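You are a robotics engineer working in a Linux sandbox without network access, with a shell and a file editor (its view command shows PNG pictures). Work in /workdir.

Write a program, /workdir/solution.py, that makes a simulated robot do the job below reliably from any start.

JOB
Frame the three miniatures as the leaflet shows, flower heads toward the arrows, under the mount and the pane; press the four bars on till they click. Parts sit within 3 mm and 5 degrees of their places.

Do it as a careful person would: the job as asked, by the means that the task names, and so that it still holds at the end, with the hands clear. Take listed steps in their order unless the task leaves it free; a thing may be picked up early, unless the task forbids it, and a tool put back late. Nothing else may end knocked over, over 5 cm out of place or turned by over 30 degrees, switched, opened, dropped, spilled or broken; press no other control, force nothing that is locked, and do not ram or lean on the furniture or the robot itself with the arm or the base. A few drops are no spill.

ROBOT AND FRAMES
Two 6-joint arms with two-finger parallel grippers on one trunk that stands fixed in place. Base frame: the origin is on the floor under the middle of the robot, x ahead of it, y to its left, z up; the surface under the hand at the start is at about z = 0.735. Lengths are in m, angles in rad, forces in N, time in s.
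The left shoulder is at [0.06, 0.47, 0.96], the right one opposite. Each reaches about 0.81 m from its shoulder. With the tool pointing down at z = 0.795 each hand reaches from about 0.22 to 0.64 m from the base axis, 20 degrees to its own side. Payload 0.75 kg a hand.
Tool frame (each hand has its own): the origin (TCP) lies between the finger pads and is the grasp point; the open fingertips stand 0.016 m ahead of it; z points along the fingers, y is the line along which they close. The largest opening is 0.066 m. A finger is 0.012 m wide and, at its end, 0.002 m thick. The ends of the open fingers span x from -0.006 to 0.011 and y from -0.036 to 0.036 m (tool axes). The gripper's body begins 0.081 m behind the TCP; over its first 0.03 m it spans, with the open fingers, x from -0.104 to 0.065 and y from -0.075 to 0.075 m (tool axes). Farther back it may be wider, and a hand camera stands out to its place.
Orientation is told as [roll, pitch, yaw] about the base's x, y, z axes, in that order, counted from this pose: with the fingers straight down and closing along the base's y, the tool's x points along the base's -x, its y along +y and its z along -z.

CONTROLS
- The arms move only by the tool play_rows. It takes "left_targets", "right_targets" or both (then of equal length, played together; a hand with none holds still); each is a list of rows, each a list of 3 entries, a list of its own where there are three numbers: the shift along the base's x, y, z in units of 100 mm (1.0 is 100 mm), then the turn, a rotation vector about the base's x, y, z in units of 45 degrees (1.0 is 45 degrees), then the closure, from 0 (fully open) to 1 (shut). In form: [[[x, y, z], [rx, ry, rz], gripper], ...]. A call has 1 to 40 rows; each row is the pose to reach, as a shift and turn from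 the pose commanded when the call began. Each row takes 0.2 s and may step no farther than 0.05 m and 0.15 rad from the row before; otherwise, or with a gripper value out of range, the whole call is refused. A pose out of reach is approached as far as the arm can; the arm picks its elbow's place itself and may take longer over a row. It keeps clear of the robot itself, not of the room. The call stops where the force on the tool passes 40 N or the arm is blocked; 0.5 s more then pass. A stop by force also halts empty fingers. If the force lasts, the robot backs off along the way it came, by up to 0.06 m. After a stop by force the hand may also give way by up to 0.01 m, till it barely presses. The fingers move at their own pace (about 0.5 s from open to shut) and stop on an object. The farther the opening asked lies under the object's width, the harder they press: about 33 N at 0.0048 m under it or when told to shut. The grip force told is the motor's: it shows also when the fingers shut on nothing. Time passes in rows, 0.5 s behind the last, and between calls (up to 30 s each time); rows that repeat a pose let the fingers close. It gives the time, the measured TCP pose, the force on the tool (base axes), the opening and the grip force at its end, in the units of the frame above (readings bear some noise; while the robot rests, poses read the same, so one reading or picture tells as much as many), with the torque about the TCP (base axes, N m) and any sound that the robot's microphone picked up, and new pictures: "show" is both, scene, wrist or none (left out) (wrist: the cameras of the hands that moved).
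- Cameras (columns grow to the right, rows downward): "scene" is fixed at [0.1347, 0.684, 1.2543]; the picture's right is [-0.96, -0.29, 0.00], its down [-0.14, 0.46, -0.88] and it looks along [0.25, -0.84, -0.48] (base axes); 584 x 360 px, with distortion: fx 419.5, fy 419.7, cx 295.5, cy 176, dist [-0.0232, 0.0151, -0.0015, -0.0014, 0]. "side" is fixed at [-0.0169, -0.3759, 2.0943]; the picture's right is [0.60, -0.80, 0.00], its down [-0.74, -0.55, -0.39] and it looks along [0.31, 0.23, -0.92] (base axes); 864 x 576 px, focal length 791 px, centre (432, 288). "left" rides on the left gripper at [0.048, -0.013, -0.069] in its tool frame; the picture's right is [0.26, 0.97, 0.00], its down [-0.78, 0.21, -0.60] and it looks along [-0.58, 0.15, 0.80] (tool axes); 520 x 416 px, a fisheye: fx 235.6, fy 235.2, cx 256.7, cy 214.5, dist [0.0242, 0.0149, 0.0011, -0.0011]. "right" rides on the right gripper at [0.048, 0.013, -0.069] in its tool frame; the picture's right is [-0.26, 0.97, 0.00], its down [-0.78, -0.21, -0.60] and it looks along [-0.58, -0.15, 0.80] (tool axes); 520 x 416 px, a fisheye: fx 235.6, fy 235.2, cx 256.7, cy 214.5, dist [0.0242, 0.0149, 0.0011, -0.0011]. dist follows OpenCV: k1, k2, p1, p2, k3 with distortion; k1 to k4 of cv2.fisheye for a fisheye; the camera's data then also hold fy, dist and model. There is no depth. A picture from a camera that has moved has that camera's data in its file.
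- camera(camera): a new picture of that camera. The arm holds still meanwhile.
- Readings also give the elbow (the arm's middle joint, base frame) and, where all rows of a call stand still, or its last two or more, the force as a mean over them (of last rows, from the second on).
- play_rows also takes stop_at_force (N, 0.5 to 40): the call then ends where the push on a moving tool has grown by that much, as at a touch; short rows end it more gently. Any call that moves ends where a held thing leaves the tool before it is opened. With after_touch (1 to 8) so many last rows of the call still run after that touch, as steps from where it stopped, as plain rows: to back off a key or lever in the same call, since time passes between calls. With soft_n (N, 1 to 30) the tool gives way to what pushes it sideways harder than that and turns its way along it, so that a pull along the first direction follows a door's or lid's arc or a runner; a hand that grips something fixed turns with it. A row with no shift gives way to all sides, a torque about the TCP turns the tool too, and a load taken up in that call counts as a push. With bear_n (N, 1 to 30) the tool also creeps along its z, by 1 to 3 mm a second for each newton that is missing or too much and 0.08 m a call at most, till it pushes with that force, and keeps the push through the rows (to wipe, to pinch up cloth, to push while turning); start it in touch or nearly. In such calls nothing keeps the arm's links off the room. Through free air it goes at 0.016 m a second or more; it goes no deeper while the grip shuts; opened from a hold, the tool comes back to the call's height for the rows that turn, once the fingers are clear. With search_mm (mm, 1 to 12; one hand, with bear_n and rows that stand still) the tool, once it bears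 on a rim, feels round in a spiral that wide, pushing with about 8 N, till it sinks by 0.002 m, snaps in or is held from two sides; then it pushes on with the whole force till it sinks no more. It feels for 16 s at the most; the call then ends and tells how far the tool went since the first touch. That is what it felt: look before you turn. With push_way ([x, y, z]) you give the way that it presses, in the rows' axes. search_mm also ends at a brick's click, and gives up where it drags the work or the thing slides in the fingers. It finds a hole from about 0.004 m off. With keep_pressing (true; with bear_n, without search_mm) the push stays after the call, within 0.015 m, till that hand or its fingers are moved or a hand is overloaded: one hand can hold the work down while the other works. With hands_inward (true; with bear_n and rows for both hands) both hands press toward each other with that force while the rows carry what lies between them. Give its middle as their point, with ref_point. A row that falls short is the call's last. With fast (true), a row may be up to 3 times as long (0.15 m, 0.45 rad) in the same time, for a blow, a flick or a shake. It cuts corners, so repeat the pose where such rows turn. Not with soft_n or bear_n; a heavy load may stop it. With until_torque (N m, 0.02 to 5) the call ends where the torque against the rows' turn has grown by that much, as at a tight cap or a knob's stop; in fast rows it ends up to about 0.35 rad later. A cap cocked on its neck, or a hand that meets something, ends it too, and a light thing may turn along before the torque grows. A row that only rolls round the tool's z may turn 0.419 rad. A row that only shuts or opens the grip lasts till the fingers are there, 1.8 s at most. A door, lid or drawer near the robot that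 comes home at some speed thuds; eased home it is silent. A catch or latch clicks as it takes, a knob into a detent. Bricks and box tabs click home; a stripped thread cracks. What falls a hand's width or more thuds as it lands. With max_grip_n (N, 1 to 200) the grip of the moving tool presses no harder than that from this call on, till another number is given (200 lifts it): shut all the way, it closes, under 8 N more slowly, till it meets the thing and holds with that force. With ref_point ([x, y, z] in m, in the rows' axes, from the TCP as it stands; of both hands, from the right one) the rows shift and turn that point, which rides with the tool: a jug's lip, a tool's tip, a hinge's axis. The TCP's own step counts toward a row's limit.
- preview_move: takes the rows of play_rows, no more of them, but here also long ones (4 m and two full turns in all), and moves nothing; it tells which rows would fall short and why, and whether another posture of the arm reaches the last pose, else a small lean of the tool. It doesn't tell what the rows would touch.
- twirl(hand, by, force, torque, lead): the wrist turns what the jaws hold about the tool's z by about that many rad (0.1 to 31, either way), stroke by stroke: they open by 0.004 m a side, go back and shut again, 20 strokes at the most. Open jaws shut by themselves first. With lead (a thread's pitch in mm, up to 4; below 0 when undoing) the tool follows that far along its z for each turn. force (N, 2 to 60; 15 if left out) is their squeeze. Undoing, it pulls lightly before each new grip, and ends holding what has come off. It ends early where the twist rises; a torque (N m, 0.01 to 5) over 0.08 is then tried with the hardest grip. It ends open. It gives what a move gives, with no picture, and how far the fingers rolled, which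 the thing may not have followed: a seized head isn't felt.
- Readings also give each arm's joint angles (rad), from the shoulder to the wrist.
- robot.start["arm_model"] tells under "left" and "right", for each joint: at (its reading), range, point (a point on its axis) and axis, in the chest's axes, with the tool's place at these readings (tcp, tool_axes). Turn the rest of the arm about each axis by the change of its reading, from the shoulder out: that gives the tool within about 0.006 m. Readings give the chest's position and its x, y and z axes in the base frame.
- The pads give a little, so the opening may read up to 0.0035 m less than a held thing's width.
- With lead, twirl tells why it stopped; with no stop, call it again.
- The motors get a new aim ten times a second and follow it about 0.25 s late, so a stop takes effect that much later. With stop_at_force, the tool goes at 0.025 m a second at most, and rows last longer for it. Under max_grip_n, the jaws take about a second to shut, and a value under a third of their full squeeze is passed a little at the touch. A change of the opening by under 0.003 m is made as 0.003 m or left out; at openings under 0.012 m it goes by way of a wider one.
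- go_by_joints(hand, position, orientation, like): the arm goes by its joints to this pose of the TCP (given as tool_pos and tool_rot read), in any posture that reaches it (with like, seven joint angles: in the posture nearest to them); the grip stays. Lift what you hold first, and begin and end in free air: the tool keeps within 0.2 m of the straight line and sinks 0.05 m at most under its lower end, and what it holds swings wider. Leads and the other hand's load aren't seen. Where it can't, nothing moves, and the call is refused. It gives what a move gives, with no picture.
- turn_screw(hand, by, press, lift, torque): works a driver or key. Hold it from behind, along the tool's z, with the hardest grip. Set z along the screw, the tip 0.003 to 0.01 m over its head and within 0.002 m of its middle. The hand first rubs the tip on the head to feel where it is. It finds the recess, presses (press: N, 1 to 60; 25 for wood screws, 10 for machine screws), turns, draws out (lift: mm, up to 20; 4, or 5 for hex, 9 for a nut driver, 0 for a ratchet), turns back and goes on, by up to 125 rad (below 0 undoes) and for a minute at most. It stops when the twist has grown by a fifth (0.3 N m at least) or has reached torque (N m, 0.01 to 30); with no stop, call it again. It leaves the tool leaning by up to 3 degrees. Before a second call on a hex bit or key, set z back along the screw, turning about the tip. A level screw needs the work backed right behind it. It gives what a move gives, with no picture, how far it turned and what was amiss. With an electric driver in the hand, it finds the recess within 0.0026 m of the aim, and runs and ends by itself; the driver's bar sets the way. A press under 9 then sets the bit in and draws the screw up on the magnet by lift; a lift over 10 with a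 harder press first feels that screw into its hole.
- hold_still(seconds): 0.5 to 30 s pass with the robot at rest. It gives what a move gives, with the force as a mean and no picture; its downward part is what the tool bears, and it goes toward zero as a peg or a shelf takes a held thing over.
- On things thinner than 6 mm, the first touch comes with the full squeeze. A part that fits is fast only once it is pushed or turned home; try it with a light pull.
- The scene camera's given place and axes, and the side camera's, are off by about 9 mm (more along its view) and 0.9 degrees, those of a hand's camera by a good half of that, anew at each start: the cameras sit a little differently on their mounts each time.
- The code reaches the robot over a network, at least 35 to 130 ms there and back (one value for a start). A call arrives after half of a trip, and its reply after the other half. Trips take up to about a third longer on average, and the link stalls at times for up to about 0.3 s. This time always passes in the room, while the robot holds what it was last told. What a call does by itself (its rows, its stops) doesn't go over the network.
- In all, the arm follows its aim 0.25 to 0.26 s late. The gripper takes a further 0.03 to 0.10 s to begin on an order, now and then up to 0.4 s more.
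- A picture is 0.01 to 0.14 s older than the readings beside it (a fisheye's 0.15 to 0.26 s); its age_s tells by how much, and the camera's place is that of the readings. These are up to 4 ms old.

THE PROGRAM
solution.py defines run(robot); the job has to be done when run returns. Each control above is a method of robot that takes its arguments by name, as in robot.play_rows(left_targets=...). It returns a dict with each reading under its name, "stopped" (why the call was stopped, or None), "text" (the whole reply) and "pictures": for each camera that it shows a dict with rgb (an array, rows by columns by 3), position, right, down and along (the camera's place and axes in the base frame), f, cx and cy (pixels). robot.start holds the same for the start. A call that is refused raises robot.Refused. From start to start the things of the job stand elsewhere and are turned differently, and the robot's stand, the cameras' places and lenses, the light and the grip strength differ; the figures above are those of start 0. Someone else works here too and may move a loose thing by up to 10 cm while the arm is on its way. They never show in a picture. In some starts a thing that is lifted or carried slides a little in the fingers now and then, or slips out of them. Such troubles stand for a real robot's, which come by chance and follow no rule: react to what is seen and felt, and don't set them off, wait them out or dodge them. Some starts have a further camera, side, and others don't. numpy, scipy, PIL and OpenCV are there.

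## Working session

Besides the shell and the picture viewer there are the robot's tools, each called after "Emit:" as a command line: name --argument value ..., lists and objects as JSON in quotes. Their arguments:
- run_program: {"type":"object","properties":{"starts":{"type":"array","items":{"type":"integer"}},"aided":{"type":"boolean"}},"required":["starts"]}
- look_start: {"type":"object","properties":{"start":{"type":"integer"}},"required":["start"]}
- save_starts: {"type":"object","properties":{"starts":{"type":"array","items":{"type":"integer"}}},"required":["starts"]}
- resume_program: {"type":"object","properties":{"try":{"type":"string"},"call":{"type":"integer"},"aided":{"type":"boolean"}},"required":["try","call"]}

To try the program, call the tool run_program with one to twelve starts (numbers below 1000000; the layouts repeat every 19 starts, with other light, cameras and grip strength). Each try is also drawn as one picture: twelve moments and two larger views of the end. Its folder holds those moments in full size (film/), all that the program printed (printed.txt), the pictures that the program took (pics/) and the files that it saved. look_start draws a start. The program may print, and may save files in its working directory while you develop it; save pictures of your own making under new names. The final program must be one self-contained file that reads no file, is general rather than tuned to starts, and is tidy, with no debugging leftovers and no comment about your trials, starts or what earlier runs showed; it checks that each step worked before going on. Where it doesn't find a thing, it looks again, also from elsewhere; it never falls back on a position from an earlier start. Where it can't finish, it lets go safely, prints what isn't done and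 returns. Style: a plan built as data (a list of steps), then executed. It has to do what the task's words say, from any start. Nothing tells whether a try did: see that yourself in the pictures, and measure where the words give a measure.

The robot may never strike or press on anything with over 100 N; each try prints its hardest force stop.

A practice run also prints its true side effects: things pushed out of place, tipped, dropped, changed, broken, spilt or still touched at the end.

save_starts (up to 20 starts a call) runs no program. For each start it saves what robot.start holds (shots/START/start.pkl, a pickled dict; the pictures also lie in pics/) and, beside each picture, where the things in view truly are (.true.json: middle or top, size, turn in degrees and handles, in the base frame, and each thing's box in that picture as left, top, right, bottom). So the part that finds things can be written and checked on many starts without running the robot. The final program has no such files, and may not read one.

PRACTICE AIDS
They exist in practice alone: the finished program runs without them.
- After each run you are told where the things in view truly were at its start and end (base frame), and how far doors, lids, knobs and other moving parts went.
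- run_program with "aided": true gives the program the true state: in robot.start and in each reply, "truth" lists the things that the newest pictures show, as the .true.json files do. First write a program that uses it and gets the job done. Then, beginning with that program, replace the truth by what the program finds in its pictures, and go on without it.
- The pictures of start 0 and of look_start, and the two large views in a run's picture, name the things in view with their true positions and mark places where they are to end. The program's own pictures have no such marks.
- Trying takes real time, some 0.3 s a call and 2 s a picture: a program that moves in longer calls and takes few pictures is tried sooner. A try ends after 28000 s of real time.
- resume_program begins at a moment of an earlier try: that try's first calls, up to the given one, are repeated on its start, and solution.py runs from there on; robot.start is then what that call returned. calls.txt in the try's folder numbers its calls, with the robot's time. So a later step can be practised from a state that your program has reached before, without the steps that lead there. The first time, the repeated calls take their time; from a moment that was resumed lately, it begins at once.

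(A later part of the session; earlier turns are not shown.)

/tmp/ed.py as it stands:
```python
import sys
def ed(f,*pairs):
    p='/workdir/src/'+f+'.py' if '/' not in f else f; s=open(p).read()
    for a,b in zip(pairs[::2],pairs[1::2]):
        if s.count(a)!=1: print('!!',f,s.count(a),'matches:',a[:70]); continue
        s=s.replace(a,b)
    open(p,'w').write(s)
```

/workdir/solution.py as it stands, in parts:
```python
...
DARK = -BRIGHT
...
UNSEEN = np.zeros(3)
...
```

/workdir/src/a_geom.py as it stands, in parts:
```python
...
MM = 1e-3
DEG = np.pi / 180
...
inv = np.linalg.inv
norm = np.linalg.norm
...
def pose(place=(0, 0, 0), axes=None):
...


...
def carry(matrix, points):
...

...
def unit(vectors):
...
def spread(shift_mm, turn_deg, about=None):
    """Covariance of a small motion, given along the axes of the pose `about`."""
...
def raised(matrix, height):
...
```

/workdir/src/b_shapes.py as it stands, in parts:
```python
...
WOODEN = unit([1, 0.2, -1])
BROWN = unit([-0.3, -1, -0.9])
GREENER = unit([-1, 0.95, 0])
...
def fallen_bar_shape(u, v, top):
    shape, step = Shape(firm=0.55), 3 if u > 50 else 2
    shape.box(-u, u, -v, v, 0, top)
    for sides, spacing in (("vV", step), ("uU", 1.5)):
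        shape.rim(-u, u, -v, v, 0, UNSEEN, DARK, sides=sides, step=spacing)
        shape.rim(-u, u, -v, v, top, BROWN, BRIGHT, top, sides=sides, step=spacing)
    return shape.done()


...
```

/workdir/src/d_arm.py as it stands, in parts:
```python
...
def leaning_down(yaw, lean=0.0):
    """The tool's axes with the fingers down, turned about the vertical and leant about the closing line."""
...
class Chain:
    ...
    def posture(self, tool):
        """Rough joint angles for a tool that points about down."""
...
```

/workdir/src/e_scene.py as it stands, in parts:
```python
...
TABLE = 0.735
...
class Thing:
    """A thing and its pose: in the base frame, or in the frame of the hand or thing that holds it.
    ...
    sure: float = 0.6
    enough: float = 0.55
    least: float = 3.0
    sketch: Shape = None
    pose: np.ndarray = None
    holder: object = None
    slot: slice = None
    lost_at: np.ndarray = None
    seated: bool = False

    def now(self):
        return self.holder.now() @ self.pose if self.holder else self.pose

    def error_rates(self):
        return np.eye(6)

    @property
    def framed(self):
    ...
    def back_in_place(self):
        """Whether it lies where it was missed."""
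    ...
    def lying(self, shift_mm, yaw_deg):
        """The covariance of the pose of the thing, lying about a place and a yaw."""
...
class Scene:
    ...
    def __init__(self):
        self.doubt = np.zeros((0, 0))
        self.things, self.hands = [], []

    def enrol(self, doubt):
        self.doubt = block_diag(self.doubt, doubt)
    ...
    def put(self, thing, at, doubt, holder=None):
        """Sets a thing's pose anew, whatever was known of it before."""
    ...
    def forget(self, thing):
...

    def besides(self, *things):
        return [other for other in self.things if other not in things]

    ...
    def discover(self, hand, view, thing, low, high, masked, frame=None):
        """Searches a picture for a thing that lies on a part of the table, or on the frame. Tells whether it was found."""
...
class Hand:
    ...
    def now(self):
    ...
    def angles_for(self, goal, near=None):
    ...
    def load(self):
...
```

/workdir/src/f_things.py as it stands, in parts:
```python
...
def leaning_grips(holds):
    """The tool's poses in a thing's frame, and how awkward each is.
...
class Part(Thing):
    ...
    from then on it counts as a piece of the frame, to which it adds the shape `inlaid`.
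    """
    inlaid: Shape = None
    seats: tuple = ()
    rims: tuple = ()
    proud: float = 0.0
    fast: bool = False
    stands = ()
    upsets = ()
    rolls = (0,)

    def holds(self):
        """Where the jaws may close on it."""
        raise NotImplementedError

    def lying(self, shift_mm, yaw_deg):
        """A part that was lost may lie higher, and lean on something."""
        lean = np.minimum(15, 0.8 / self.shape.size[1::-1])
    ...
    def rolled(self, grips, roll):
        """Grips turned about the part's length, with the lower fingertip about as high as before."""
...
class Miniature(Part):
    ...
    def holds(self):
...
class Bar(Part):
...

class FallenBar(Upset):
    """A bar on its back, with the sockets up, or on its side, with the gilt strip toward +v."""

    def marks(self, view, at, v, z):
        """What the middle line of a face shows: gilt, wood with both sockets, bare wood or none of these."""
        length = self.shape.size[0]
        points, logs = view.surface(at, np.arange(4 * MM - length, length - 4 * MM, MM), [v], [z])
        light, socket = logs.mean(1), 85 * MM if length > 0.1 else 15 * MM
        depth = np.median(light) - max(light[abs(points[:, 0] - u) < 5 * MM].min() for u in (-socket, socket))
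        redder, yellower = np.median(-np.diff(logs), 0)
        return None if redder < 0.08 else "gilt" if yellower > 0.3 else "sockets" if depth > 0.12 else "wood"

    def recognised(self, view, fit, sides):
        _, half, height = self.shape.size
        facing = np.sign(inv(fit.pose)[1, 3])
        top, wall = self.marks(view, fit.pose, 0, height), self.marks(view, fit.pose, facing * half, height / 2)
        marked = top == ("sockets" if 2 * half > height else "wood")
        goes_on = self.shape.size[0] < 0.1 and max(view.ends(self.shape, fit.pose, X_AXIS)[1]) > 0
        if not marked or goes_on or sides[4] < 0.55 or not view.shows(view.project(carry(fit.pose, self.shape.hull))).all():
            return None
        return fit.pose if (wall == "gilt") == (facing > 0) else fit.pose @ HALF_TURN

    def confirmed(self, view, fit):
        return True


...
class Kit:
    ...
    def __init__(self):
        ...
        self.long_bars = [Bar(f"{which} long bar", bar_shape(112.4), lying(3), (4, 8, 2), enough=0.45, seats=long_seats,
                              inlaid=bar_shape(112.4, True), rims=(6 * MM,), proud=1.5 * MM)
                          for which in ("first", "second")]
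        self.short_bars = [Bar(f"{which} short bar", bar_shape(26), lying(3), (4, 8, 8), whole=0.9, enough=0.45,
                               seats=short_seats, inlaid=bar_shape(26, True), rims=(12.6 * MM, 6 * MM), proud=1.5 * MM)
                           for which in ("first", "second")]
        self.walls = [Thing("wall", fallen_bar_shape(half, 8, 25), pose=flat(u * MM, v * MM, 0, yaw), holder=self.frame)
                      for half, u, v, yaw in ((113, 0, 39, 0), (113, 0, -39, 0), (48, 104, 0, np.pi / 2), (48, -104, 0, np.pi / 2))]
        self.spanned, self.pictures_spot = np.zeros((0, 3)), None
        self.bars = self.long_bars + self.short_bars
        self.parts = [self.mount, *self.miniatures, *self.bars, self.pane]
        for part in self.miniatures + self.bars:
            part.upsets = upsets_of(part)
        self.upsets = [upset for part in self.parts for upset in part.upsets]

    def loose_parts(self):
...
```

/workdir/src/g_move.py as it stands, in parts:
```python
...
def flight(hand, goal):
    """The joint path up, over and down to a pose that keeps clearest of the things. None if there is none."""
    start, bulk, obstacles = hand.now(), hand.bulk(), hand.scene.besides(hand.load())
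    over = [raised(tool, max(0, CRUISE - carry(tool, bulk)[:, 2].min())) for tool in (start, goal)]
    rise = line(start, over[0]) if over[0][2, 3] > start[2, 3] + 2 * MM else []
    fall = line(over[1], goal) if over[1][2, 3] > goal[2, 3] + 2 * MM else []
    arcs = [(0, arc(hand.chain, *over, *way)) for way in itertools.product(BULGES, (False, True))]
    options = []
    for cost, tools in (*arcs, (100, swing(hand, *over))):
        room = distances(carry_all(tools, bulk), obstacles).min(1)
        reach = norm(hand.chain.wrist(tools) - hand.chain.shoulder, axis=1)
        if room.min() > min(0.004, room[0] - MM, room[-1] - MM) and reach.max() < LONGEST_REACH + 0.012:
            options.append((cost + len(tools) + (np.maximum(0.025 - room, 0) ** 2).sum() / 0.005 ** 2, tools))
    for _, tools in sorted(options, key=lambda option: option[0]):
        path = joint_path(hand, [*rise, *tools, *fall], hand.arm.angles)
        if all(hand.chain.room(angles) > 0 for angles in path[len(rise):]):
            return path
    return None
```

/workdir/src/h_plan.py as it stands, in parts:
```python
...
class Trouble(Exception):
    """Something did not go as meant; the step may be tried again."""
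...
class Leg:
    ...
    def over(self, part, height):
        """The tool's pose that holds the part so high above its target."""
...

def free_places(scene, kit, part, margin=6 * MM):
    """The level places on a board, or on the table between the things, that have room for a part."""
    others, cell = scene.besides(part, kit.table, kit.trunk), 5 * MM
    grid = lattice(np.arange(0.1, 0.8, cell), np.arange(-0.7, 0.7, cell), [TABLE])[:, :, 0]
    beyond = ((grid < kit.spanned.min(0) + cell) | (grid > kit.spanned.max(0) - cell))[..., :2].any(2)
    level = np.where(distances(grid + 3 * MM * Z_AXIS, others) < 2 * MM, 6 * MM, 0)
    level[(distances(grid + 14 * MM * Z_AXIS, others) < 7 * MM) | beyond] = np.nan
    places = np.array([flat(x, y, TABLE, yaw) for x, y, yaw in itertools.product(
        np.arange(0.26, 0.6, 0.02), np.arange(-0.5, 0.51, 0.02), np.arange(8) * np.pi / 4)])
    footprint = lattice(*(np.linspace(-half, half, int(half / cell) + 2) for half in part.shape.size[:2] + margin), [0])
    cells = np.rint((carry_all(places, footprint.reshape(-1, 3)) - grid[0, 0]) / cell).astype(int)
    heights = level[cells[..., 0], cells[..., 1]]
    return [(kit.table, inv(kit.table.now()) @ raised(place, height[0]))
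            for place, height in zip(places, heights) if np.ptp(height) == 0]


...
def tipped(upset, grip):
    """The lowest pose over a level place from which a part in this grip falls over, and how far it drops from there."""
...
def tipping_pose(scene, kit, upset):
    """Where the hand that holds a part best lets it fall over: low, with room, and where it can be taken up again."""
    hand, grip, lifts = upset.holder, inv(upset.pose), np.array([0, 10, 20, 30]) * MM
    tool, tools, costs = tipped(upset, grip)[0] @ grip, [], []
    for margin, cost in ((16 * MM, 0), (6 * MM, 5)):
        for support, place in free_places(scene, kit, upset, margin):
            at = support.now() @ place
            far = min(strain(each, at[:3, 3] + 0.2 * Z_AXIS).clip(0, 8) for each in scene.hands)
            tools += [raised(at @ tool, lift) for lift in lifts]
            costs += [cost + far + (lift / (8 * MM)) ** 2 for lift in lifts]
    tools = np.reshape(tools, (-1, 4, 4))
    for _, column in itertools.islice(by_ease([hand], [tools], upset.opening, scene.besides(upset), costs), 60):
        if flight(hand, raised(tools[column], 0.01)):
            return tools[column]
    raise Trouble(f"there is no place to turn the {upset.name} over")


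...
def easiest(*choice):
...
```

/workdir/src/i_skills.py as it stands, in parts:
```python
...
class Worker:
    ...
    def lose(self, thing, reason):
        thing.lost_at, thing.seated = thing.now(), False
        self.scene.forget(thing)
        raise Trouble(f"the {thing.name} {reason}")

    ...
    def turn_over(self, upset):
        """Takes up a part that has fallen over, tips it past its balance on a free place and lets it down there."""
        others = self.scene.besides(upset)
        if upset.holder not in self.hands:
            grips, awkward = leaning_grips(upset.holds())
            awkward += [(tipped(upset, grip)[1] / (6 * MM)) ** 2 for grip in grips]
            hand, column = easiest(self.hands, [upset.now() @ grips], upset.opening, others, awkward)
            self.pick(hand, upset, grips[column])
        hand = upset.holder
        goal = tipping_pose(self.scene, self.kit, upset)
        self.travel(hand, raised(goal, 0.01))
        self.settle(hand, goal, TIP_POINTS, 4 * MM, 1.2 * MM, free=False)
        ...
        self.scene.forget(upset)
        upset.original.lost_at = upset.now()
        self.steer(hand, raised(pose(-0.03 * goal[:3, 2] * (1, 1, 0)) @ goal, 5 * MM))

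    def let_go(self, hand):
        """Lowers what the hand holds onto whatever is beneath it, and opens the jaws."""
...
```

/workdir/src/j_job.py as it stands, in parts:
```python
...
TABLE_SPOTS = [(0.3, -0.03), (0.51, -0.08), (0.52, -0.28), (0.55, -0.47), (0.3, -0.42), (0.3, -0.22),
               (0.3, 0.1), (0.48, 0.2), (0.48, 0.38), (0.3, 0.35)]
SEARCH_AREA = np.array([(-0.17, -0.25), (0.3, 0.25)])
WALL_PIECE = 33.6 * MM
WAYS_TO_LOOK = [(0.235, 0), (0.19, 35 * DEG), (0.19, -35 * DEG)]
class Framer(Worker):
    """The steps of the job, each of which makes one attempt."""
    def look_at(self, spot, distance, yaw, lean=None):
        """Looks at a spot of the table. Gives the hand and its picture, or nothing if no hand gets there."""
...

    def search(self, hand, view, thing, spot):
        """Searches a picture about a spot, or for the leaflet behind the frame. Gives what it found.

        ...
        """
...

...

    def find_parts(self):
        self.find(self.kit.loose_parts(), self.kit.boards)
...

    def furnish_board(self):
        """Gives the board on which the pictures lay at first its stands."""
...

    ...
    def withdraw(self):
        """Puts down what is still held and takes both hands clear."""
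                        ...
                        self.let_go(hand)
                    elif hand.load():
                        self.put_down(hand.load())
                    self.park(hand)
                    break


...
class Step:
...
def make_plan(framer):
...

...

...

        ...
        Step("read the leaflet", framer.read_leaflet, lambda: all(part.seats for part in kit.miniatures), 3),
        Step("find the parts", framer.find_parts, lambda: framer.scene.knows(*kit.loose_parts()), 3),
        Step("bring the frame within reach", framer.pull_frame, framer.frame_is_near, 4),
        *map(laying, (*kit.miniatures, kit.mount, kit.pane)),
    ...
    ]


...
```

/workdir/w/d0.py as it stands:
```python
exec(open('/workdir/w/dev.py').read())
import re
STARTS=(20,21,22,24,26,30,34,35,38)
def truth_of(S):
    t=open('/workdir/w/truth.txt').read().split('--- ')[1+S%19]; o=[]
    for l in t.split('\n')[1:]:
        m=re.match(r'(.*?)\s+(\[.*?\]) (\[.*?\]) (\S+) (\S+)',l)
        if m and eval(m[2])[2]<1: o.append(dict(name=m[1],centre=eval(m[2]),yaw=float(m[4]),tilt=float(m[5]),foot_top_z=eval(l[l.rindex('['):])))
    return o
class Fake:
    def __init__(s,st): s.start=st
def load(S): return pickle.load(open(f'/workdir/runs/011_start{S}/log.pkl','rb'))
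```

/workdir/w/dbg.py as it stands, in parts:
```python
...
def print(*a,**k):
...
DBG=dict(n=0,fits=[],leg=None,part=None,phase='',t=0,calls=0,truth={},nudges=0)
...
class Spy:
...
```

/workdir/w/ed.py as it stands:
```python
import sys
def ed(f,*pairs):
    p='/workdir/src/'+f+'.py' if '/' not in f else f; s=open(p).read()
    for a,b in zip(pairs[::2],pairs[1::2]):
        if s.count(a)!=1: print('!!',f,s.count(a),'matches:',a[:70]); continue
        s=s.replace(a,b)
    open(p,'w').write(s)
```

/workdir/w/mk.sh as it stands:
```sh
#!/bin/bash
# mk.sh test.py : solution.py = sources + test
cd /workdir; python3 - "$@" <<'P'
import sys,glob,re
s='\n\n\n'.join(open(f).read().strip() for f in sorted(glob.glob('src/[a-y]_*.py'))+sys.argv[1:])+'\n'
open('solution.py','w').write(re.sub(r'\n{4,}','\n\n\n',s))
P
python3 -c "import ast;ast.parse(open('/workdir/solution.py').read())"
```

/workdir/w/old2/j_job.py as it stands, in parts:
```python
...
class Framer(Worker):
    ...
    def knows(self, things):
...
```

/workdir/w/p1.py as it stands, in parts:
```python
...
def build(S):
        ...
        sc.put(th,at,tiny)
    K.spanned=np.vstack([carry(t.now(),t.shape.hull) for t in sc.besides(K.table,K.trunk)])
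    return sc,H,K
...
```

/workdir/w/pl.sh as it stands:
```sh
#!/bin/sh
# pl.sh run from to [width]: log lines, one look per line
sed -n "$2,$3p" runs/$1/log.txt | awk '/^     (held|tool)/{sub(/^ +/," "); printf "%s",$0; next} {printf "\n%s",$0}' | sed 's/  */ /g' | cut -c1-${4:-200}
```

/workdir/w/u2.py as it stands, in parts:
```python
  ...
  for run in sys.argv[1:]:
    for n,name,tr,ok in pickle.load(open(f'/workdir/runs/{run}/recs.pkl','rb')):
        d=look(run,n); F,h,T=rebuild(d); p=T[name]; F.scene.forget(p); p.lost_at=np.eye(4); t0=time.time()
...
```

```bash
cd /workdir/w; export OMP_NUM_THREADS=1 OPENBLAS_NUM_THREADS=1
python3 - <<'E'
from ed import ed
ed('b_shapes','''0, UNSEEN, DARK, sides=sides, step=spacing)''','''0, UNSEEN, BROWN, sides=sides, step=spacing)''','BROWN = unit([-0.3, -1, -0.9])','BROWN = unit([-0.1, -1, -1])')
ed('e_scene','''    seated: bool = False
''','''    losses: int = 0
    seated: bool = False
    upsets = ()
''','''    def besides(self''','''    def located(self, *things):
        """Whether it is known where the things are, be it upright or fallen over."""
        return all(any(map(self.knows, (thing, *thing.upsets))) for thing in things)

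    def besides(self''')
ed('f_things','''    upsets = ()
''','','''class FallenBar(Upset):
    """A bar on its back, with the sockets up, or on its side, with the gilt strip toward +v."""
''','''class FallenBar(Upset):
    """A bar on its back, with the sockets up, or on its side, with the gilt strip toward +v."""
    rolls = Bar.rolls
''','''        redder, yellower = np.median(-np.diff(logs), 0)
        return None if redder < 0.08 else "gilt" if yellower > 0.3 else "sockets" if depth > 0.12 else "wood"
''','''        redder, yellower = np.median(-np.diff(logs), 0)
        return None if redder < 0.08 else "gilt" if yellower > 1.2 * redder else "sockets" if depth > 0.12 else "wood"
''')
ed('h_plan','''def free_places(scene, kit, part, margin=6 * MM):
    """The level places on a board, or on the table between the things, that have room for a part."""
''','''def free_places(scene, kit, part, margin=6 * MM, uneven=0):
    """The places on a board, or on the table between the things, that have room for a part."""
''','''raised(place, height[0]))
            for place, height in zip(places, heights) if np.ptp(height) == 0]''','''raised(place, height.max()))
            for place, height in zip(places, heights) if np.ptp(height) <= uneven]''',
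'''    for margin, cost in ((16 * MM, 0), (6 * MM, 5)):
        for support, place in free_places(scene, kit, upset, margin):
''','''    for margin, uneven, cost in ((30 * MM, 0, 0), (16 * MM, 0, 3), (16 * MM, 7 * MM, 6), (6 * MM, 7 * MM, 12)):
        for support, place in free_places(scene, kit, upset, margin, uneven):
''')
ed('i_skills','''        thing.lost_at, thing.seated = thing.now(), False
''','''        thing.lost_at, thing.seated = thing.now(), False
        thing.losses += 1
''','''            grips, awkward = leaning_grips(upset.holds())
            awkward += [(tipped(upset, grip)[1] / (6 * MM)) ** 2 for grip in grips]
''','''            grips, awkward = leaning_grips(upset.holds())
            awkward += [(tipped(upset, grip)[1] / (6 * MM)) ** 2 for grip in grips]
            grips = np.vstack([upset.rolled(grips, roll) for roll in upset.rolls])
            awkward = np.concatenate([awkward + (roll / (4 * DEG)) ** 2 for roll in upset.rolls])
''','''        upset.original.lost_at = upset.now()
''','''        upset.original.lost_at = upset.now()
''')
s=open('/workdir/src/j_job.py').read(); a=s.index('    def search('); b=s.index('    def find_parts')
s=s[:a]+'''    def searches(self, thing, spot):
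        """What to look for, in which area, beside which things and on what.

        A part that was lost may have fallen over, and may lie on the frame or on other parts.
        """
        kit, scene = self.kit, self.scene
        if thing is kit.leaflet:
            spot = kit.frame.now()[:2, 3]
        area = spot + (LEAFLET_AREA if thing is kit.leaflet else SEARCH_AREA)
        yield thing, *area, scene.things
        if isinstance(thing, Part) and thing.lost_at is not None and scene.knows(kit.frame):
            alike = [part for part in kit.parts if type(part) is type(thing) and (scene.knows(part) or part.fast)]
            unlike_walls = kit.walls if isinstance(thing, Bar) else []
            frame_area = kit.frame.now()[:2, 3] + [[-0.14], [0.14]]
            for upset in thing.upsets:
                upset.lost_at = thing.lost_at
                yield upset, *area, alike + unlike_walls
                yield upset, *frame_area, alike + unlike_walls, kit.frame
            yield thing, *frame_area, alike, kit.frame
            if not thing.shape.glassy:
                yield thing, *area, [kit.frame, kit.leaflet, *alike]

    def search(self, hand, view, thing, spot):
        """Searches a picture about a spot. Gives what it found, if anything."""
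        return next((way[0] for way in self.searches(thing, spot) if self.scene.discover(hand, view, *way)), None)

    def find(self, things, also=()):
        """Looks for things, first where they were lost and then all over the table, and for some more on the way."""
        located = self.scene.located
        stops = [(thing.lost_at[:2, 3], way, ()) for thing in things if thing.lost_at is not None and not located(thing)
                 for way in np.roll(WAYS_TO_LOOK, 1 - thing.losses, 0)]
        stops += [(spot, way, () if way[1] else also) for way in WAYS_TO_LOOK for spot in TABLE_SPOTS]
        for spot, way, extra in stops:
            missing = [thing for thing in (*extra, *things) if not located(thing)]
            if not missing:
                return
            hand, view = self.look_at(spot, *way)
            for thing in missing if hand else ():
                found = self.search(hand, view, thing, spot)
                if found and thing.lost_at is None:
                    self.kit.spanned = np.vstack([self.kit.spanned, carry(thing.now(), thing.shape.hull)])
                elif found is thing and not thing.back_in_place():
                    thing.lost_at = None
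        if not located(*things):
            raise Trouble("not found: " + ", ".join(thing.name for thing in things if not located(thing)))

'''+s[b:]
open('/workdir/src/j_job.py','w').write(s)
ed('j_job','''WALL_PIECE = ''','''LEAFLET_AREA = np.array([(0, -0.2), (0.3, 0.2)])
WALL_PIECE = ''','''lambda: framer.scene.knows(*kit.loose_parts()), 3),
''','''lambda: framer.scene.located(*kit.loose_parts()), 3),
        Step("turn over what has fallen", lambda: framer.turn_over(framer.fallen()[0]), lambda: not framer.fallen(), 10),
''','''    def furnish_board''','''    def fallen(self):
        return [upset for upset in self.kit.upsets if self.scene.knows(upset)]

    def furnish_board''','unlike_walls = kit.walls if isinstance(thing, Bar) else []','walls = kit.walls if isinstance(thing, Bar) else []','*area, alike + unlike_walls','*area, alike + walls','*frame_area, alike + unlike_walls','*frame_area, alike + walls')
E
cat > p2.py <<'E'
__name__='x'; exec(open('/workdir/w/p1.py').read())
for S in [int(a) for a in sys.argv[1:]] or range(19):
  s='%d:'%S
  for which in range(5):
    sc,H,K=build(S); t0=time.time()
    o=(K.miniatures[0],K.short_bars[0],K.short_bars[0],K.long_bars[0],K.long_bars[0])[which]; p=o.upsets[which in(2,4)]; sc.put(p,o.now(),spread(1,1)); sc.forget(o)
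    if which:
        for q in K.miniatures+[K.mount,K.pane]: sc.forget(q)
    grips,aw=leaning_grips(p.holds())
    aw+=[(tipped(p,g)[1]/.006)**2 for g in grips]; others=sc.besides(p)
    grips = np.vstack([p.rolled(grips, roll) for roll in p.rolls]); aw = np.concatenate([aw + (roll / (4 * DEG)) ** 2 for roll in p.rolls])
    try:
        hand,col=easiest(H,[p.now()@grips],p.opening,others,aw); grip=grips[col]; T,drop=tipped(p,grip); start=raised(p.now()@grip,.03)
        hand.arm.angles=hand.angles_for(start,hand.chain.posture(start)); sc.put(p,inv(grip),spread(1,1),hand)
        s+=' | %s%.0f'%(hand.side[0],np.arcsin(grip[2,0])/DEG)
        g=tipping_pose(sc,K,p); path=flight(hand,raised(g,.01)); s+=' %d,%d d%.0f'%(*(g[:2,3]*1e3).round(),1e3*(carry(g@p.pose,p.shape.hull)[:,2].min()-TABLE))
        s+=' r%s'%(path and len(path))
        if path:
            hand.arm.angles=path[-1]; sc.forget(p); b=flight(hand,pose((0.3, np.copysign(0.52, hand.chain.shoulder[1]), 0.92), leaning_down(0))); s+='/%s'%(b and len(b))
    except Trouble as e: s+=' '+str(e)[:12]
    s+=' %.0fs'%(time.time()-t0)
  print(s,flush=True)
E
(python3 p2.py 0 1 2 3 4 5 6 7 8 > o1.txt 2>&1 &) ; timeout 560 python3 p2.py 9 10 11 12 13 14 15 16 17 18; cat o1.txt
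```

```text
9: | l35 520,379 d22 r44/20 2s | l30 there is no  6s | l10 374,326 d9 r37/20 3s | r0 428,-192 d56 r32/24 1s | r0 314,-236 d7 r32/19 1s
10: | l35 520,439 d22 r45/20 3s | r35 261,102 d15 r71/25 3s | r10 331,-294 d7 r20/18 2s | r0 428,-292 d66 r28/19 1s | r0 274,-236 d17 r28/18 1s
11: | l35 387,-47 d32 r64/24 2s | r35 440,-518 d20 r45/20 2s | r0 413,-433 d7 r14/14 2s | r0 548,-360 d56 r17/20 1s | r0 453,-347 d7 r16/14 1s
12: | l35 300,-161 d32 r52/24 2s | l35 300,-42 d14 r64/23 2s | r0 324,-114 d1 r19/19 3s | r0 508,-472 d56 r17/15 1s | r0 446,-396 d7 r20/19 1s
13: | l35 320,-1 d22 r55/21 2s | r30 380,-398 d28 r55/20 2s | r0 344,-54 d1 r15/21 3s | r-0 393,-352 d55 r16/19 1s | r0 396,-296 d7 r32/20 1s
14: | l35 380,-161 d28 r45/24 2s | l30 360,138 d32 r56/19 2s | l0 364,114 d1 r15/18 3s | r0 368,-272 d66 r30/26 1s | r0 394,-216 d7 r31/19 1s
15: | l35 560,339 d22 r43/20 2s | r35 359,-358 d21 r67/20 2s | l0 376,286 d7 r47/31 3s | r0 272,-200 d66 r16/19 1s | r0 354,-256 d7 r30/19 1s
16: | l35 421,40 d22 r56/27 2s | r35 482,-300 d20 r60/18 2s | r0 446,-296 d7 r23/19 2s | r0 448,-372 d56 r17/20 1s | r0 474,-316 d17 r14/18 1s
17: | l35 580,259 d22 r56/20 2s | r35 361,-498 d21 r55/21 2s | r0 344,-454 d7 r20/12 2s | r0 332,-348 d66 r16/19 1s | r0 374,-404 d7 r32/19 1s
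18: | l35 360,-21 d32 r46/20 2s | r35 340,22 d14 r72/21 2s | l0 364,74 d1 r21/20 2s | r0 508,-292 d66 r27/19 1s | r0 374,-210 d7 r28/19 1s
0: | l35 340,-21 d32 r59/20 2s | r30 there is no  4s | r-15 352,-455 d8 r20/12 2s | r0 393,-480 d45 r19/20 1s | r0 396,-416 d7 r33/20 1s
1: | l35 580,359 d22 r44/20 2s | r35 320,-398 d20 r50/20 2s | r0 334,-304 d7 r19/19 3s | r0 614,-391 d56 r24/16 1s | r5 446,-315 d7 r33/19 1s
2: | l35 580,259 d22 r55/20 2s | l35 559,258 d15 r68/20 2s | r0 344,-374 d7 r27/12 2s | r0 514,-431 d56 r23/16 1s | r0 506,-396 d7 r17/19 1s
3: | l35 381,-20 d38 r52/28 2s | r25 420,-402 d44 r67/20 3s | r10 406,-306 d9 r15/31 2s | r0 428,-372 d56 r33/20 1s | r0 446,-416 d7 r15/19 1s
4: | l35 380,59 d32 r51/19 2s | r35 381,-418 d21 r54/21 2s | r0 384,-266 d7 r18/22 2s | r0 528,-372 d56 r33/20 1s | r0 526,-316 d7 r14/19 1s
5: | l35 300,-21 d22 r57/22 2s | r35 360,-458 d20 r55/20 2s | r5 345,-434 d7 r20/12 3s | r0 467,-300 d55 r17/19 1s | r5 316,-355 d23 r14/19 1s
6: | l35 381,60 d38 r55/27 2s | r35 400,-478 d20 r45/20 2s | r0 424,-434 d7 r16/12 2s | r0 428,-252 d56 r19/15 1s | r0 386,-110 d1 r27/26 1s
7: | l35 360,139 d32 r50/19 2s | r35 380,-318 d20 r49/20 2s | r0 346,-216 d7 r19/25 3s | r0 500,-93 d45 r33/17 2s | r10 393,-180 d7 r21/21 1s
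8: | l35 580,379 d22 r43/20 2s | r35 320,-222 d20 r58/25 3s | r5 346,-135 d7 r18/27 3s | r0 352,-272 d56 r33/20 1s | r0 354,-224 d7 r16/19 1s
```

```bash
cd /workdir/w; export OMP_NUM_THREADS=1 OPENBLAS_NUM_THREADS=1
python3 - <<'E'
from ed import ed
ed('e_scene','''        self.things, self.hands = [], []
''','''        self.things, self.hands = [], []
        self.spanned = np.zeros((0, 3))
''','''    def besides(self''','''    def inside(self, points):
        """How far points lie inside the area that the things span, which is all that is known of the table."""
        return np.minimum(points - self.spanned.min(0), self.spanned.max(0) - points)[..., :2].min(-1)

    def besides(self''')
ed('f_things','self.spanned, self.pictures_spot = np.zeros((0, 3)), None','self.pictures_spot = None')
ed('j_job','self.kit.spanned = np.vstack([self.kit.spanned,','self.scene.spanned = np.vstack([self.scene.spanned,')
ed('h_plan','''    beyond = ((grid < kit.spanned.min(0) + cell) | (grid > kit.spanned.max(0) - cell))[..., :2].any(2)
''','','''< 7 * MM) | beyond]''','''< 7 * MM) | (scene.inside(grid) < cell)]''',
'''            tools += [raised(at @ tool, lift) for lift in lifts]
            costs += [cost + far + (lift / (8 * MM)) ** 2 for lift in lifts]
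''','''            near_edge = (max(0.12 - scene.inside(at[:3, 3]), 0) / 0.02) ** 2
            tools += [raised(at @ tool, lift) for lift in lifts]
            costs += [cost + far + near_edge + (lift / (8 * MM)) ** 2 for lift in lifts]
''','costs), 60)','costs), 200)')
ed('g_move','''    """The joint path up, over and down to a pose that keeps clearest of the things. None if there is none."""
''','''    """The joint path up, over and down to a pose that keeps clear of the things, and a load over the table.

    None if there is none.
    """
''','''        reach = norm(''','''        if hand.load():
            cost += (np.maximum(0.04 - hand.scene.inside((tools @ hand.load().pose)[:, :3, 3]), 0) ** 2).sum() / 0.025 ** 2
        reach = norm(''')
ed('/workdir/w/p1.py','K.spanned=','sc.spanned=')
E
cat > x13.py <<'E'
def run(robot):
    robot=Spy(robot); F=Framer(robot); kit=F.kit; seen={}; recs=[]
    for step in make_plan(F)[:4]:
        if 'read' not in step.name: step.attempt()
    cam=robot.camera
    def camera(**k):
        rep=cam(**k); seen['t']=rep['truth']; return rep
    robot.camera=camera
    _s=F.search
    def search(hand,view,thing,spot):
        r=_s(hand,view,thing,spot); recs.append((DBG['n'],thing.name,seen['t'],bool(r))); pickle.dump(recs,open('recs.pkl','wb')); return r
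    F.search=search; TABLE_SPOTS[:]=[]
    for part in (kit.miniatures[0],kit.short_bars[0],kit.long_bars[0],kit.miniatures[1],kit.short_bars[1],kit.long_bars[1]):
        u=copy.copy(part.upsets[0]); u.__class__=Upset; u.shape,u.slot,u.name=part.shape,None,'fake '+part.name; u.confirmed=lambda *a:True
        F.scene.put(u,part.now(),part.lying(3,2)); F.scene.forget(part); s=part.name+':'
        for n in range(5):
            try: F.turn_over(u)
            except Trouble as e:
                s+=' [%s]'%e
                if F.scene.knows(u): continue
                part.lost_at=u.now()
            spot=part.lost_at[:2,3]
            try: F.find([part])
            except Trouble as e: s+=' MISSED'
            key=part.name.split()[-2:][0]; c=[t for t in seen['t'] if key in t['name'] and 'board' not in t['name']]
            tr=min(c,key=lambda t:norm(np.array(t['centre'][:2])-spot)) if c else None
            if tr: s+=' tilt %d moved %.0f L%d'%(tr['tilt'],1e3*norm(np.array(tr['centre'][:2])-spot),DBG['n'])
            if not F.fallen(): s+=' upright' if F.scene.knows(part) else ''; break
            u=F.fallen()[0]; s+=' w%.0f ->'%(u.width*1e3)
        print(s)
        for h in F.hands:
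            if h.load(): F.let_go(h)
        for u in F.fallen(): F.scene.forget(u); F.scene.put(Thing('x',u.shape,np.eye(4)),u.now(),spread(1,1))
    F.withdraw()
E
cd ..; w/mk.sh w/dbg.py w/x13.py; cd w;  timeout 500 python3 p2.py 1 7 9 15
```

```text
1: | l35 580,339 d22 r44/20 2s | r35 560,-338 d14 r44/20 2s | r0 354,-304 d7 r19/19 3s | r0 614,-391 d56 r24/16 1s | r5 446,-315 d7 r33/19 2s
7: | l35 400,-141 d38 r45/22 2s | r35 400,-258 d20 r48/20 2s | r0 386,-216 d7 r19/23 3s | r0 500,-93 d45 r33/17 1s | r10 393,-180 d7 r21/21 1s
9: | l35 520,379 d22 r44/20 2s | l30 400,342 d28 r70/21 4s | l10 374,326 d9 r37/20 3s | r0 428,-192 d56 r32/24 1s | r0 314,-236 d7 r32/19 1s
15: | l35 560,339 d22 r43/20 3s | r35 339,-198 d21 r67/20 3s | l0 376,286 d7 r47/31 4s | r0 594,-331 d66 r28/15 1s | r0 354,-256 d7 r30/19 1s
```

Emit:
run_program --starts '[1,7,15]' --aided true

```text
start 1: the program ran to its end; ended at 513 s after 314 calls; force stops 0; side effects: none; picture: runs/024_start1/film.png
truly, at the start (base frame, m): triple picture frame middle [0.404, -0.03, 0.751], turned -85.0 degrees; pink cosmos miniature middle [0.327, 0.173, 0.749], turned -83.0 degrees; purple agapanthus miniature middle [0.308, 0.331, 0.749], turned -83.0 degrees; yellow daisy miniature middle [0.318, 0.252, 0.749], turned -83.0 degrees; green window mount middle [0.402, 0.262, 0.75], turned -83.0 degrees; clear pane middle [0.491, 0.272, 0.75], turned -83.0 degrees; long frame bar middle [0.496, -0.154, 0.746], turned 89.0 degrees; long frame bar middle [0.4, -0.317, 0.747], turned -96.0 degrees; short frame bar middle [0.293, -0.298, 0.747], turned 72.0 degrees; short frame bar middle [0.277, -0.182, 0.747], turned -142.0 degrees; board for frame bars middle [0.375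, -0.314, 0.738], turned -96.0 degrees; board for pictures middle [0.402, 0.262, 0.742], turned -83.0 degrees; leaflet middle [0.622, -0.035, 0.882], turned -90.0 degrees
truly, at the end (base frame, m): triple picture frame middle [0.404, -0.03, 0.751], turned -85.0 degrees; pink cosmos miniature middle [0.573, 0.325, 0.738], turned 0.0 degrees; purple agapanthus miniature middle [0.576, 0.282, 0.738], turned -90.0 degrees; yellow daisy miniature middle [0.318, 0.252, 0.749], turned -83.0 degrees; green window mount middle [0.402, 0.262, 0.75], turned -83.0 degrees; clear pane middle [0.491, 0.272, 0.75], turned -83.0 degrees; long frame bar middle [0.462, -0.315, 0.747], turned -92.0 degrees; long frame bar middle [0.407, 0.139, 0.747], turned -1.0 degrees; short frame bar middle [0.341, -0.248, 0.747], turned -2.0 degrees; short frame bar middle [0.575, -0.347, 0.741], turned -144.0 degrees; board for frame bars middle [0.375, -0.314, 0.738], turned -96.0 degrees; board for pictures middle [0.402, 0.262, 0.742], turned -83.0 degrees
pink miniature: w42 -> tilt 0 moved 28 L26 upright
first short bar: tilt 180 moved 23 L34 w20 -> tilt 0 moved 19 L42 upright
first long bar: tilt 0 moved 8 L50 upright
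purple miniature: MISSED tilt 180 moved 25 L60
second short bar: tilt 180 moved 37 L68 w20 -> tilt 0 moved 37 L76 upright
second long bar: [the right hand stopped: it could not reach its goal] tilt 0 moved 18 L84 upright

start 7: the program ran to its end; ended at 689 s after 392 calls; force stops 0; side effects: none; picture: runs/024_start7/film.png
truly, at the start (base frame, m): triple picture frame middle [0.473, 0.077, 0.751], turned -95.0 degrees; pink cosmos miniature middle [0.38, 0.283, 0.749], turned -85.0 degrees; purple agapanthus miniature middle [0.366, 0.442, 0.749], turned -85.0 degrees; yellow daisy miniature middle [0.373, 0.363, 0.749], turned -85.0 degrees; green window mount middle [0.458, 0.37, 0.75], turned -85.0 degrees; clear pane middle [0.547, 0.377, 0.75], turned -85.0 degrees; long frame bar middle [0.617, -0.18, 0.746], turned -179.0 degrees; long frame bar middle [0.475, -0.22, 0.747], turned -90.0 degrees; short frame bar middle [0.307, -0.222, 0.745], turned 113.0 degrees; short frame bar middle [0.324, 0.022, 0.741], turned 156.0 degrees; board for pictures middle [0.458, 0.37, 0.742], turned -85.0 degrees; leaflet middle [0.672, 0.065, 0.882], turned -90.0 degrees; board for frame bars middle [0.45, -0.22, 0.738], turned -90.0 degrees
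truly, at the end (base frame, m): triple picture frame middle [0.473, 0.077, 0.751], turned -95.0 degrees; pink cosmos miniature middle [0.377, -0.145, 0.744], turned 180.0 degrees; purple agapanthus miniature middle [0.479, 0.226, 0.743], turned 95.0 degrees; yellow daisy miniature middle [0.373, 0.363, 0.749], turned -85.0 degrees; green window mount middle [0.458, 0.37, 0.75], turned -85.0 degrees; clear pane middle [0.547, 0.377, 0.75], turned -85.0 degrees; long frame bar middle [0.449, -0.244, 0.751], turned -143.0 degrees; long frame bar middle [0.44, -0.19, 0.747], turned 44.0 degrees; short frame bar middle [0.457, -0.283, 0.747], turned 134.0 degrees; short frame bar middle [0.419, -0.242, 0.767], turned -173.0 degrees; board for pictures middle [0.458, 0.37, 0.742], turned -85.0 degrees; board for frame bars middle [0.452, -0.219, 0.738], turned -90.0 degrees
pink miniature: tilt 180 moved 16 L20 w42 -> tilt 0 moved 28 L28 upright
first short bar: tilt 180 moved 38 L36 w20 -> MISSED tilt 90 moved 8 L46
first long bar: tilt 90 moved 19 L54 w13 -> tilt 0 moved 17 L62 upright
purple miniature: tilt 180 moved 10 L70 w42 -> tilt 14 moved 28 L78 upright
second short bar: tilt 180 moved 40 L86 w20 -> [the fallen second short bar lies otherwise than it seemed from afar] [the fallen second short bar lies otherwise than it seemed from afar] [the fallen second short bar lies otherwise than it seemed from afar] [the fallen second short bar lies otherwise than it seemed from afar]
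second long bar: tilt 90 moved 13 L100 w13 -> [the fallen second long bar lies otherwise than it seemed from afar] [the fallen second long bar moved as the fingers came down] tilt 90 moved 8 L106 w13 -> [the fallen second long bar lies otherwise than it seemed from afar] [the fallen second long bar moved as the fingers came down] tilt 90 moved 3 L112 w13 ->

start 15: the program ran to its end; ended at 485 s after 276 calls; force stops 0; side effects: none; picture: runs/024_start15/film.png
truly, at the start (base frame, m): triple picture frame middle [0.405, 0.017, 0.751], turned -76.0 degrees; pink cosmos miniature middle [0.283, 0.234, 0.749], turned -93.0 degrees; purple agapanthus miniature middle [0.291, 0.394, 0.749], turned -93.0 degrees; yellow daisy miniature middle [0.287, 0.314, 0.749], turned -93.0 degrees; green window mount middle [0.372, 0.31, 0.75], turned -93.0 degrees; clear pane middle [0.462, 0.305, 0.75], turned -93.0 degrees; long frame bar middle [0.253, -0.257, 0.745], turned -74.0 degrees; long frame bar middle [0.425, -0.264, 0.747], turned -90.0 degrees; short frame bar middle [0.235, 0.038, 0.741], turned -165.0 degrees; short frame bar middle [0.502, -0.359, 0.747], turned -95.0 degrees; board for pictures middle [0.372, 0.31, 0.742], turned -93.0 degrees; leaflet middle [0.609, -0.008, 0.882], turned -90.0 degrees; board for frame bars middle [0.4, -0.264, 0.738], turned -90.0 degrees
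truly, at the end (base frame, m): triple picture frame middle [0.405, 0.017, 0.751], turned -76.0 degrees; pink cosmos miniature middle [0.555, 0.345, 0.738], turned 0.0 degrees; purple agapanthus miniature middle [0.555, 0.286, 0.738], turned -90.0 degrees; yellow daisy miniature middle [0.287, 0.314, 0.749], turned -93.0 degrees; green window mount middle [0.372, 0.31, 0.75], turned -93.0 degrees; clear pane middle [0.462, 0.305, 0.75], turned -93.0 degrees; long frame bar middle [0.319, -0.262, 0.747], turned -96.0 degrees; long frame bar middle [0.322, -0.251, 0.777], turned -89.0 degrees; short frame bar middle [0.281, -0.013, 0.741], turned -164.0 degrees; short frame bar middle [0.334, -0.284, 0.764], turned 62.0 degrees; board for pictures middle [0.372, 0.31, 0.742], turned -93.0 degrees; board for frame bars middle [0.4, -0.264, 0.738], turned -90.0 degrees
pink miniature: tilt 180 moved 27 L20 w42 -> tilt 0 moved 28 L28 upright
first short bar: [the fake first short bar is not where it was] tilt 0 moved 66 L31 upright
first long bar: MISSED tilt 6 moved 79 L38
purple miniature: [the right hand stopped: it could not reach its goal] tilt 180 moved 29 L46 w42 -> tilt 0 moved 29 L54 upright
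second short bar: tilt 180 moved 32 L62 w20 -> MISSED tilt 90 moved 4 L72
second long bar: MISSED tilt 0 moved 14 L79
```

```bash
cd /workdir; grep -n -E ">>|stopped" runs/024_start*/log.txt | cut -c1-260; grep -n "== pick" runs/024_start7/log.txt | cut -c1-150; n=$(grep -n " L100 " runs/024_start7/log.txt | head -1 | cut -d: -f1); w/pl.sh 024_start7 $n $((n+22)) 190;  n=$(grep -n " L86 " runs/024_start7/log.txt | head -1 | cut -d: -f1); w/pl.sh 024_start7 $n $((n+10)) 190; echo; n=$(grep -n " L28 " runs/024_start15/log.txt | head -1 | cut -d: -f1); w/pl.sh 024_start15 $n $((n+26)) 190
```

```text
runs/024_start1/log.txt:187:   >> c303 right hand out of reach, approached as far as the arm can: row 10 (row 10: the arm can't take that pose from this posture; short by 0.003 m and 0.07 rad)
runs/024_start1/log.txt:191:second long bar: [the right hand stopped: it could not reach its goal] tilt 0 moved 18 L84 upright
runs/024_start15/log.txt:86:   >> c118 right hand out of reach, approached as far as the arm can: row 3 (row 3: joint 5 at its end (1 is at the shoulder); short by 0.014 m and 0.0 rad)
runs/024_start15/log.txt:89:   >> c119 right hand out of reach, approached as far as the arm can: row 1 (row 1: joint 5 at its end (1 is at the shoulder); short by 0.013 m and 0.017 rad)
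runs/024_start15/log.txt:126:purple miniature: [the right hand stopped: it could not reach its goal] tilt 180 moved 29 L46 w42 -> tilt 0 moved 29 L54 upright
runs/024_start15/log.txt:180:   >> c274 right hand out of reach, approached as far as the arm can: row 3 (row 3: joint 5 at its end (1 is at the shoulder); short by 0.017 m and 0.0 rad)
runs/024_start15/log.txt:182:   >> c275 right hand out of reach, approached as far as the arm can: row 1 (row 1: joint 5 at its end (1 is at the shoulder); short by 0.01 m and 0.0 rad)
26:== pick fake pink miniature left grip [ 0.  24.3 15. ] lean 35 roll 0 on table from [380.3 289.3 745.6] to [380.3 289.3 745.6]
44:== pick fallen pink miniature right grip [ -0.  -24.3  15. ] lean 35 roll 0 on table from [ 399.8 -142.4  740.4] to [ 399.8 -142.4  740.4]
63:== pick fake first short bar right grip [24.3  0.  17.5] lean 30 roll 0 on table from [326.2  26.8 737.1] to [326.2  26.8 737.1]
81:== pick fallen first short bar right grip [25.3  0.  16.8] lean 35 roll 0 on table from [ 418.4 -264.6  742. ] to [ 418.4 -264.6  742. ]
101:== pick fake first long bar right grip [52.4  0.  19. ] lean 0 roll 0 on table from [ 480.  -213.2  741.9] to [ 480.  -213.2  741.9]
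119:== pick fallen first long bar right grip [-3.8  0.  29. ] lean 0 roll 0 on table from [ 515.6 -263.4  737.7] to [ 515.6 -263.4  737.7]
138:== pick fake purple miniature left grip [-24.3   0.   15. ] lean 35 roll 0 on table from [364.7 449.1 745.9] to [364.7 449.1 745.9]
156:== pick fallen purple miniature left grip [ -0.  -24.3  15. ] lean 35 roll 0 on table from [385.7 133.3 734.3] to [385.7 133.3 734.3]
175:== pick fake second short bar right grip [-25.3   0.   16.8] lean 35 roll 0 on table from [ 313.6 -217.7  739.2] to [ 313.6 -217.7  739.2]
193:== pick fallen second short bar right grip [25.3  0.  16.8] lean 35 roll 0 on table from [ 462.2 -277.1  742.1] to [ 462.2 -277.1  742.1]
196:== pick fallen second short bar right grip [-24.3   1.5  18.5] lean 30 roll 5 on table from [ 465.2 -281.   755.5] to [ 465.2 -281.   755.5]
201:== pick fallen second short bar right grip [25.3  0.  16.8] lean 35 roll 0 on table from [ 464.7 -272.7  750.9] to [ 464.7 -272.7  750.9]
206:== pick fallen second short bar right grip [25.3  2.9 18.7] lean 34 roll -10 on table from [ 463.3 -278.9  742.9] to [ 463.3 -278.9  742.9]
210:== pick fake second long bar right grip [61.4  0.  19. ] lean 5 roll 0 on table from [ 622.5 -172.   739.6] to [ 622.5 -172.   739.6]
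228:== pick fallen second long bar right grip [29.9  0.  29. ] lean 0 roll 0 on table from [ 452.4 -242.2  735.4] to [ 452.4 -242.2  735.4]
233:== pick fallen second long bar right grip [-41.5  -2.5  29.4] lean 15 roll -5 on table from [ 449.9 -246.8  717.8] to [ 449.9 -246.8  717.8]
242:== pick fallen second long bar right grip [29.9  0.  29. ] lean 0 roll 0 on table from [ 453.1 -241.4  735.3] to [ 453.1 -241.4  735.3]
245:== pick fallen second long bar right grip [-38.9   5.   30.1] lean 5 roll 10 on table from [ 451.5 -244.1  722.9] to [ 451.5 -244.1  722.9]

 L100 t=606 c336 n1 
 found fallen second long bar [ 452.4 -242.2 735.4] -143 tilt 2
== pick fallen second long bar right grip [29.9 0. 29. ] lean 0 roll 0 on table from [ 452.4 -242.2 735.4] to [ 452.4 -242.2 735.4]
 L101 t=617 c340 n0 falles:144/0.75x0.26(13.8mm,1.6d) tool [-0.6 7.2 85.7] [-1.6 -0.3 -0.1] w 25.4
 L102 t=619 c342 n0 fallesW:163/0.77x0.75(6.8mm,15.8d) tool [ 6.9 2.3 41.1] [-12.9 9. 0.1] w 25.4
== pick fallen second long bar right grip [-41.5 -2.5 29.4] lean 15 roll -5 on table from [ 449.9 -246.8 717.8] to [ 449.9 -246.8 717.8]
 L103 t=622 c344 n0 fallesW:137/0.80x0.75(5.2mm,3.4d) tool [-0.2 1.1 79.7] [3.4 1. 0.4] w 25.4
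 L104 t=625 c348 n0 fallesW:120/0.73x0.72(2.5mm,2.5d) tool [-0. 1.1 27.9] [ 2.1 1.7 -0.2] w 25.4
 L105 t=636 c360 n8 oboard!:21/0.47 falles!:53/0.36(9.4mm,6.3d) tool [ 4.5 4.3 27. ] [ 0.3 -1.3 0.2] w 25.4
 L106 t=642 c365 n0 
 found fallen second long bar [ 453.1 -241.4 735.3] -142 tilt 2
== pick fallen second long bar right grip [29.9 0. 29. ] lean 0 roll 0 on table from [ 453.1 -241.4 735.3] to [ 453.1 -241.4 735.3]
 L107 t=654 c369 n0 fallesW:166/0.87x0.59(12.8mm,11.1d) tool [ 3.2 -2. 86.7] [ 8.6 7.9 -0.2] w 25.4
== pick fallen second long bar right grip [-38.9 5. 30.1] lean 5 roll 10 on table from [ 451.5 -244.1 722.9] to [ 451.5 -244.1 722.9]
 L108 t=656 c371 n0 falles:148/0.88x0.42 tool [-1.6 0.3 73.4] [-0.2 0.3 -0.3] w 25.4
 L109 t=660 c375 n0 fallesW:135/0.89x0.36(7.3mm,2.0d)

 L86 t=528 c286 n1 
 found fallen second short bar [ 462.2 -277.1 742.1] -135 tilt 3
== pick fallen second short bar right grip [25.3 0. 16.8] lean 35 roll 0 on table from [ 462.2 -277.1 742.1] to [ 462.2 -277.1 742.1]
 L87 t=535 c290 n0 frame:91/1.00 fallesW:49/0.67x0.52(14.4mm,19.0d) tool [ 1.3 0.2 60.9] [14.7 12.1 -1. ] w 32.1
== pick fallen second short bar right grip [-24.3 1.5 18.5] lean 30 roll 5 on table from [ 465.2 -281. 755.5] to [ 465.2 -281. 755.5]
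 L88 t=542 c294 n0 fallesW:35/0.65(6.0mm,7.7d) tool [-3. -4.6 76.7] [-2.4 -6.8 1.9] w 32.1
 L89 t=544 c296 n0 fallesW:46/0.62x0.60(4.3mm,13.7d) tool [-0.3 1.5 28.3] [-13.4 -0.5 -2.5] w 32.1
== pick fallen second short bar right grip [25.3 0. 16.8] lean 35 roll 0 on table from [ 464.7 -272.7 750.9] to [ 464.7 -272.7 750.9]


 L28 t=189 c83 n1 frame:143/0.93
 found pink miniature [559. 339.8 737.3] -1 tilt 0
pink miniature: tilt 180 moved 27 L20 w42 -> tilt 0 moved 28 L28 upright
== pick fake first short bar right grip [23.2 0. 18. ] lean 25 roll 0 on table from [236.6 35.8 735.6] to [236.6 35.8 735.6]
 L29 t=198 c86 n0 frame:204/1.00 fakef:83/1.00(1.2mm,2.0d) tool [ 0.7 -0.8 73.7] [ 0.7 1.6 -0.2] w 31.9
 TRUTH short frame bar [281. -13. 741.] -164.0 0
 L30 t=200 c88 n0 frame:107/0.98 fakef!:9/0.07x0.19 tool [-1. 0.1 30.1] [0. 0.1 0.2] w 31.9
 L31 t=211 c91 n0 frame:295/0.99
 found first short bar [280.3 -15.1 738.7] -76 tilt 9
first short bar: [the fake first short bar is not where it was] tilt 0 moved 66 L31 upright
== pick fake first long bar right grip [60. 0. 19.] lean 0 roll 0 on table from [ 251.3 -258.9 740.2] to [ 251.3 -258.9 740.2]
 L32 t=224 c96 n0 fakef:170/0.90(1.4mm,1.2d) tool [-0.5 -2. 73.2] [ 0.2 -1.2 0.2] w 31.9
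 L33 t=227 c100 n0 fakef:157/0.88 tool [-1.9 -0.5 29.7] [-0.6 0.3 -0. ] w 31.9
 L34 t=230 c104 n0 fakef:152/0.86 tool [-0.7 -0.7 14.6] [-0.3 0.2 -0. ] w 31.9
 L35 t=233 c108 n3 fakef:152/0.88 tool [ 1. 1.2 -0. ] [ 0.3 -0.1 0.2] w 31.9
 L36 t=233 c109 n0 fakef:152/0.88 tool [1. 1.3 0. ] [ 0.3 -0.1 0.2] w 31.9
 L37 t=235 c111 n0 fakefW:139/0.88(1.0mm,1.0d) held [ 2.3 -0.2 -0.2] [-0.7 -0.1 0.3] w 20.3
 L38 t=236 c113 n0 fakef:153/0.97 held [ 2.1 -0.3 -0.3] [-0.6 0.2 0.3] w 20.3
```

```bash
cd /workdir; python3 w/mont.py w/a.png 3 0.5 runs/024_start1/L060.jpg runs/024_start7/L087.jpg runs/024_start7/L101.jpg runs/024_start7/L104.jpg runs/024_start15/L030.jpg runs/024_start15/L038.jpg
```

```text
(no output)
```

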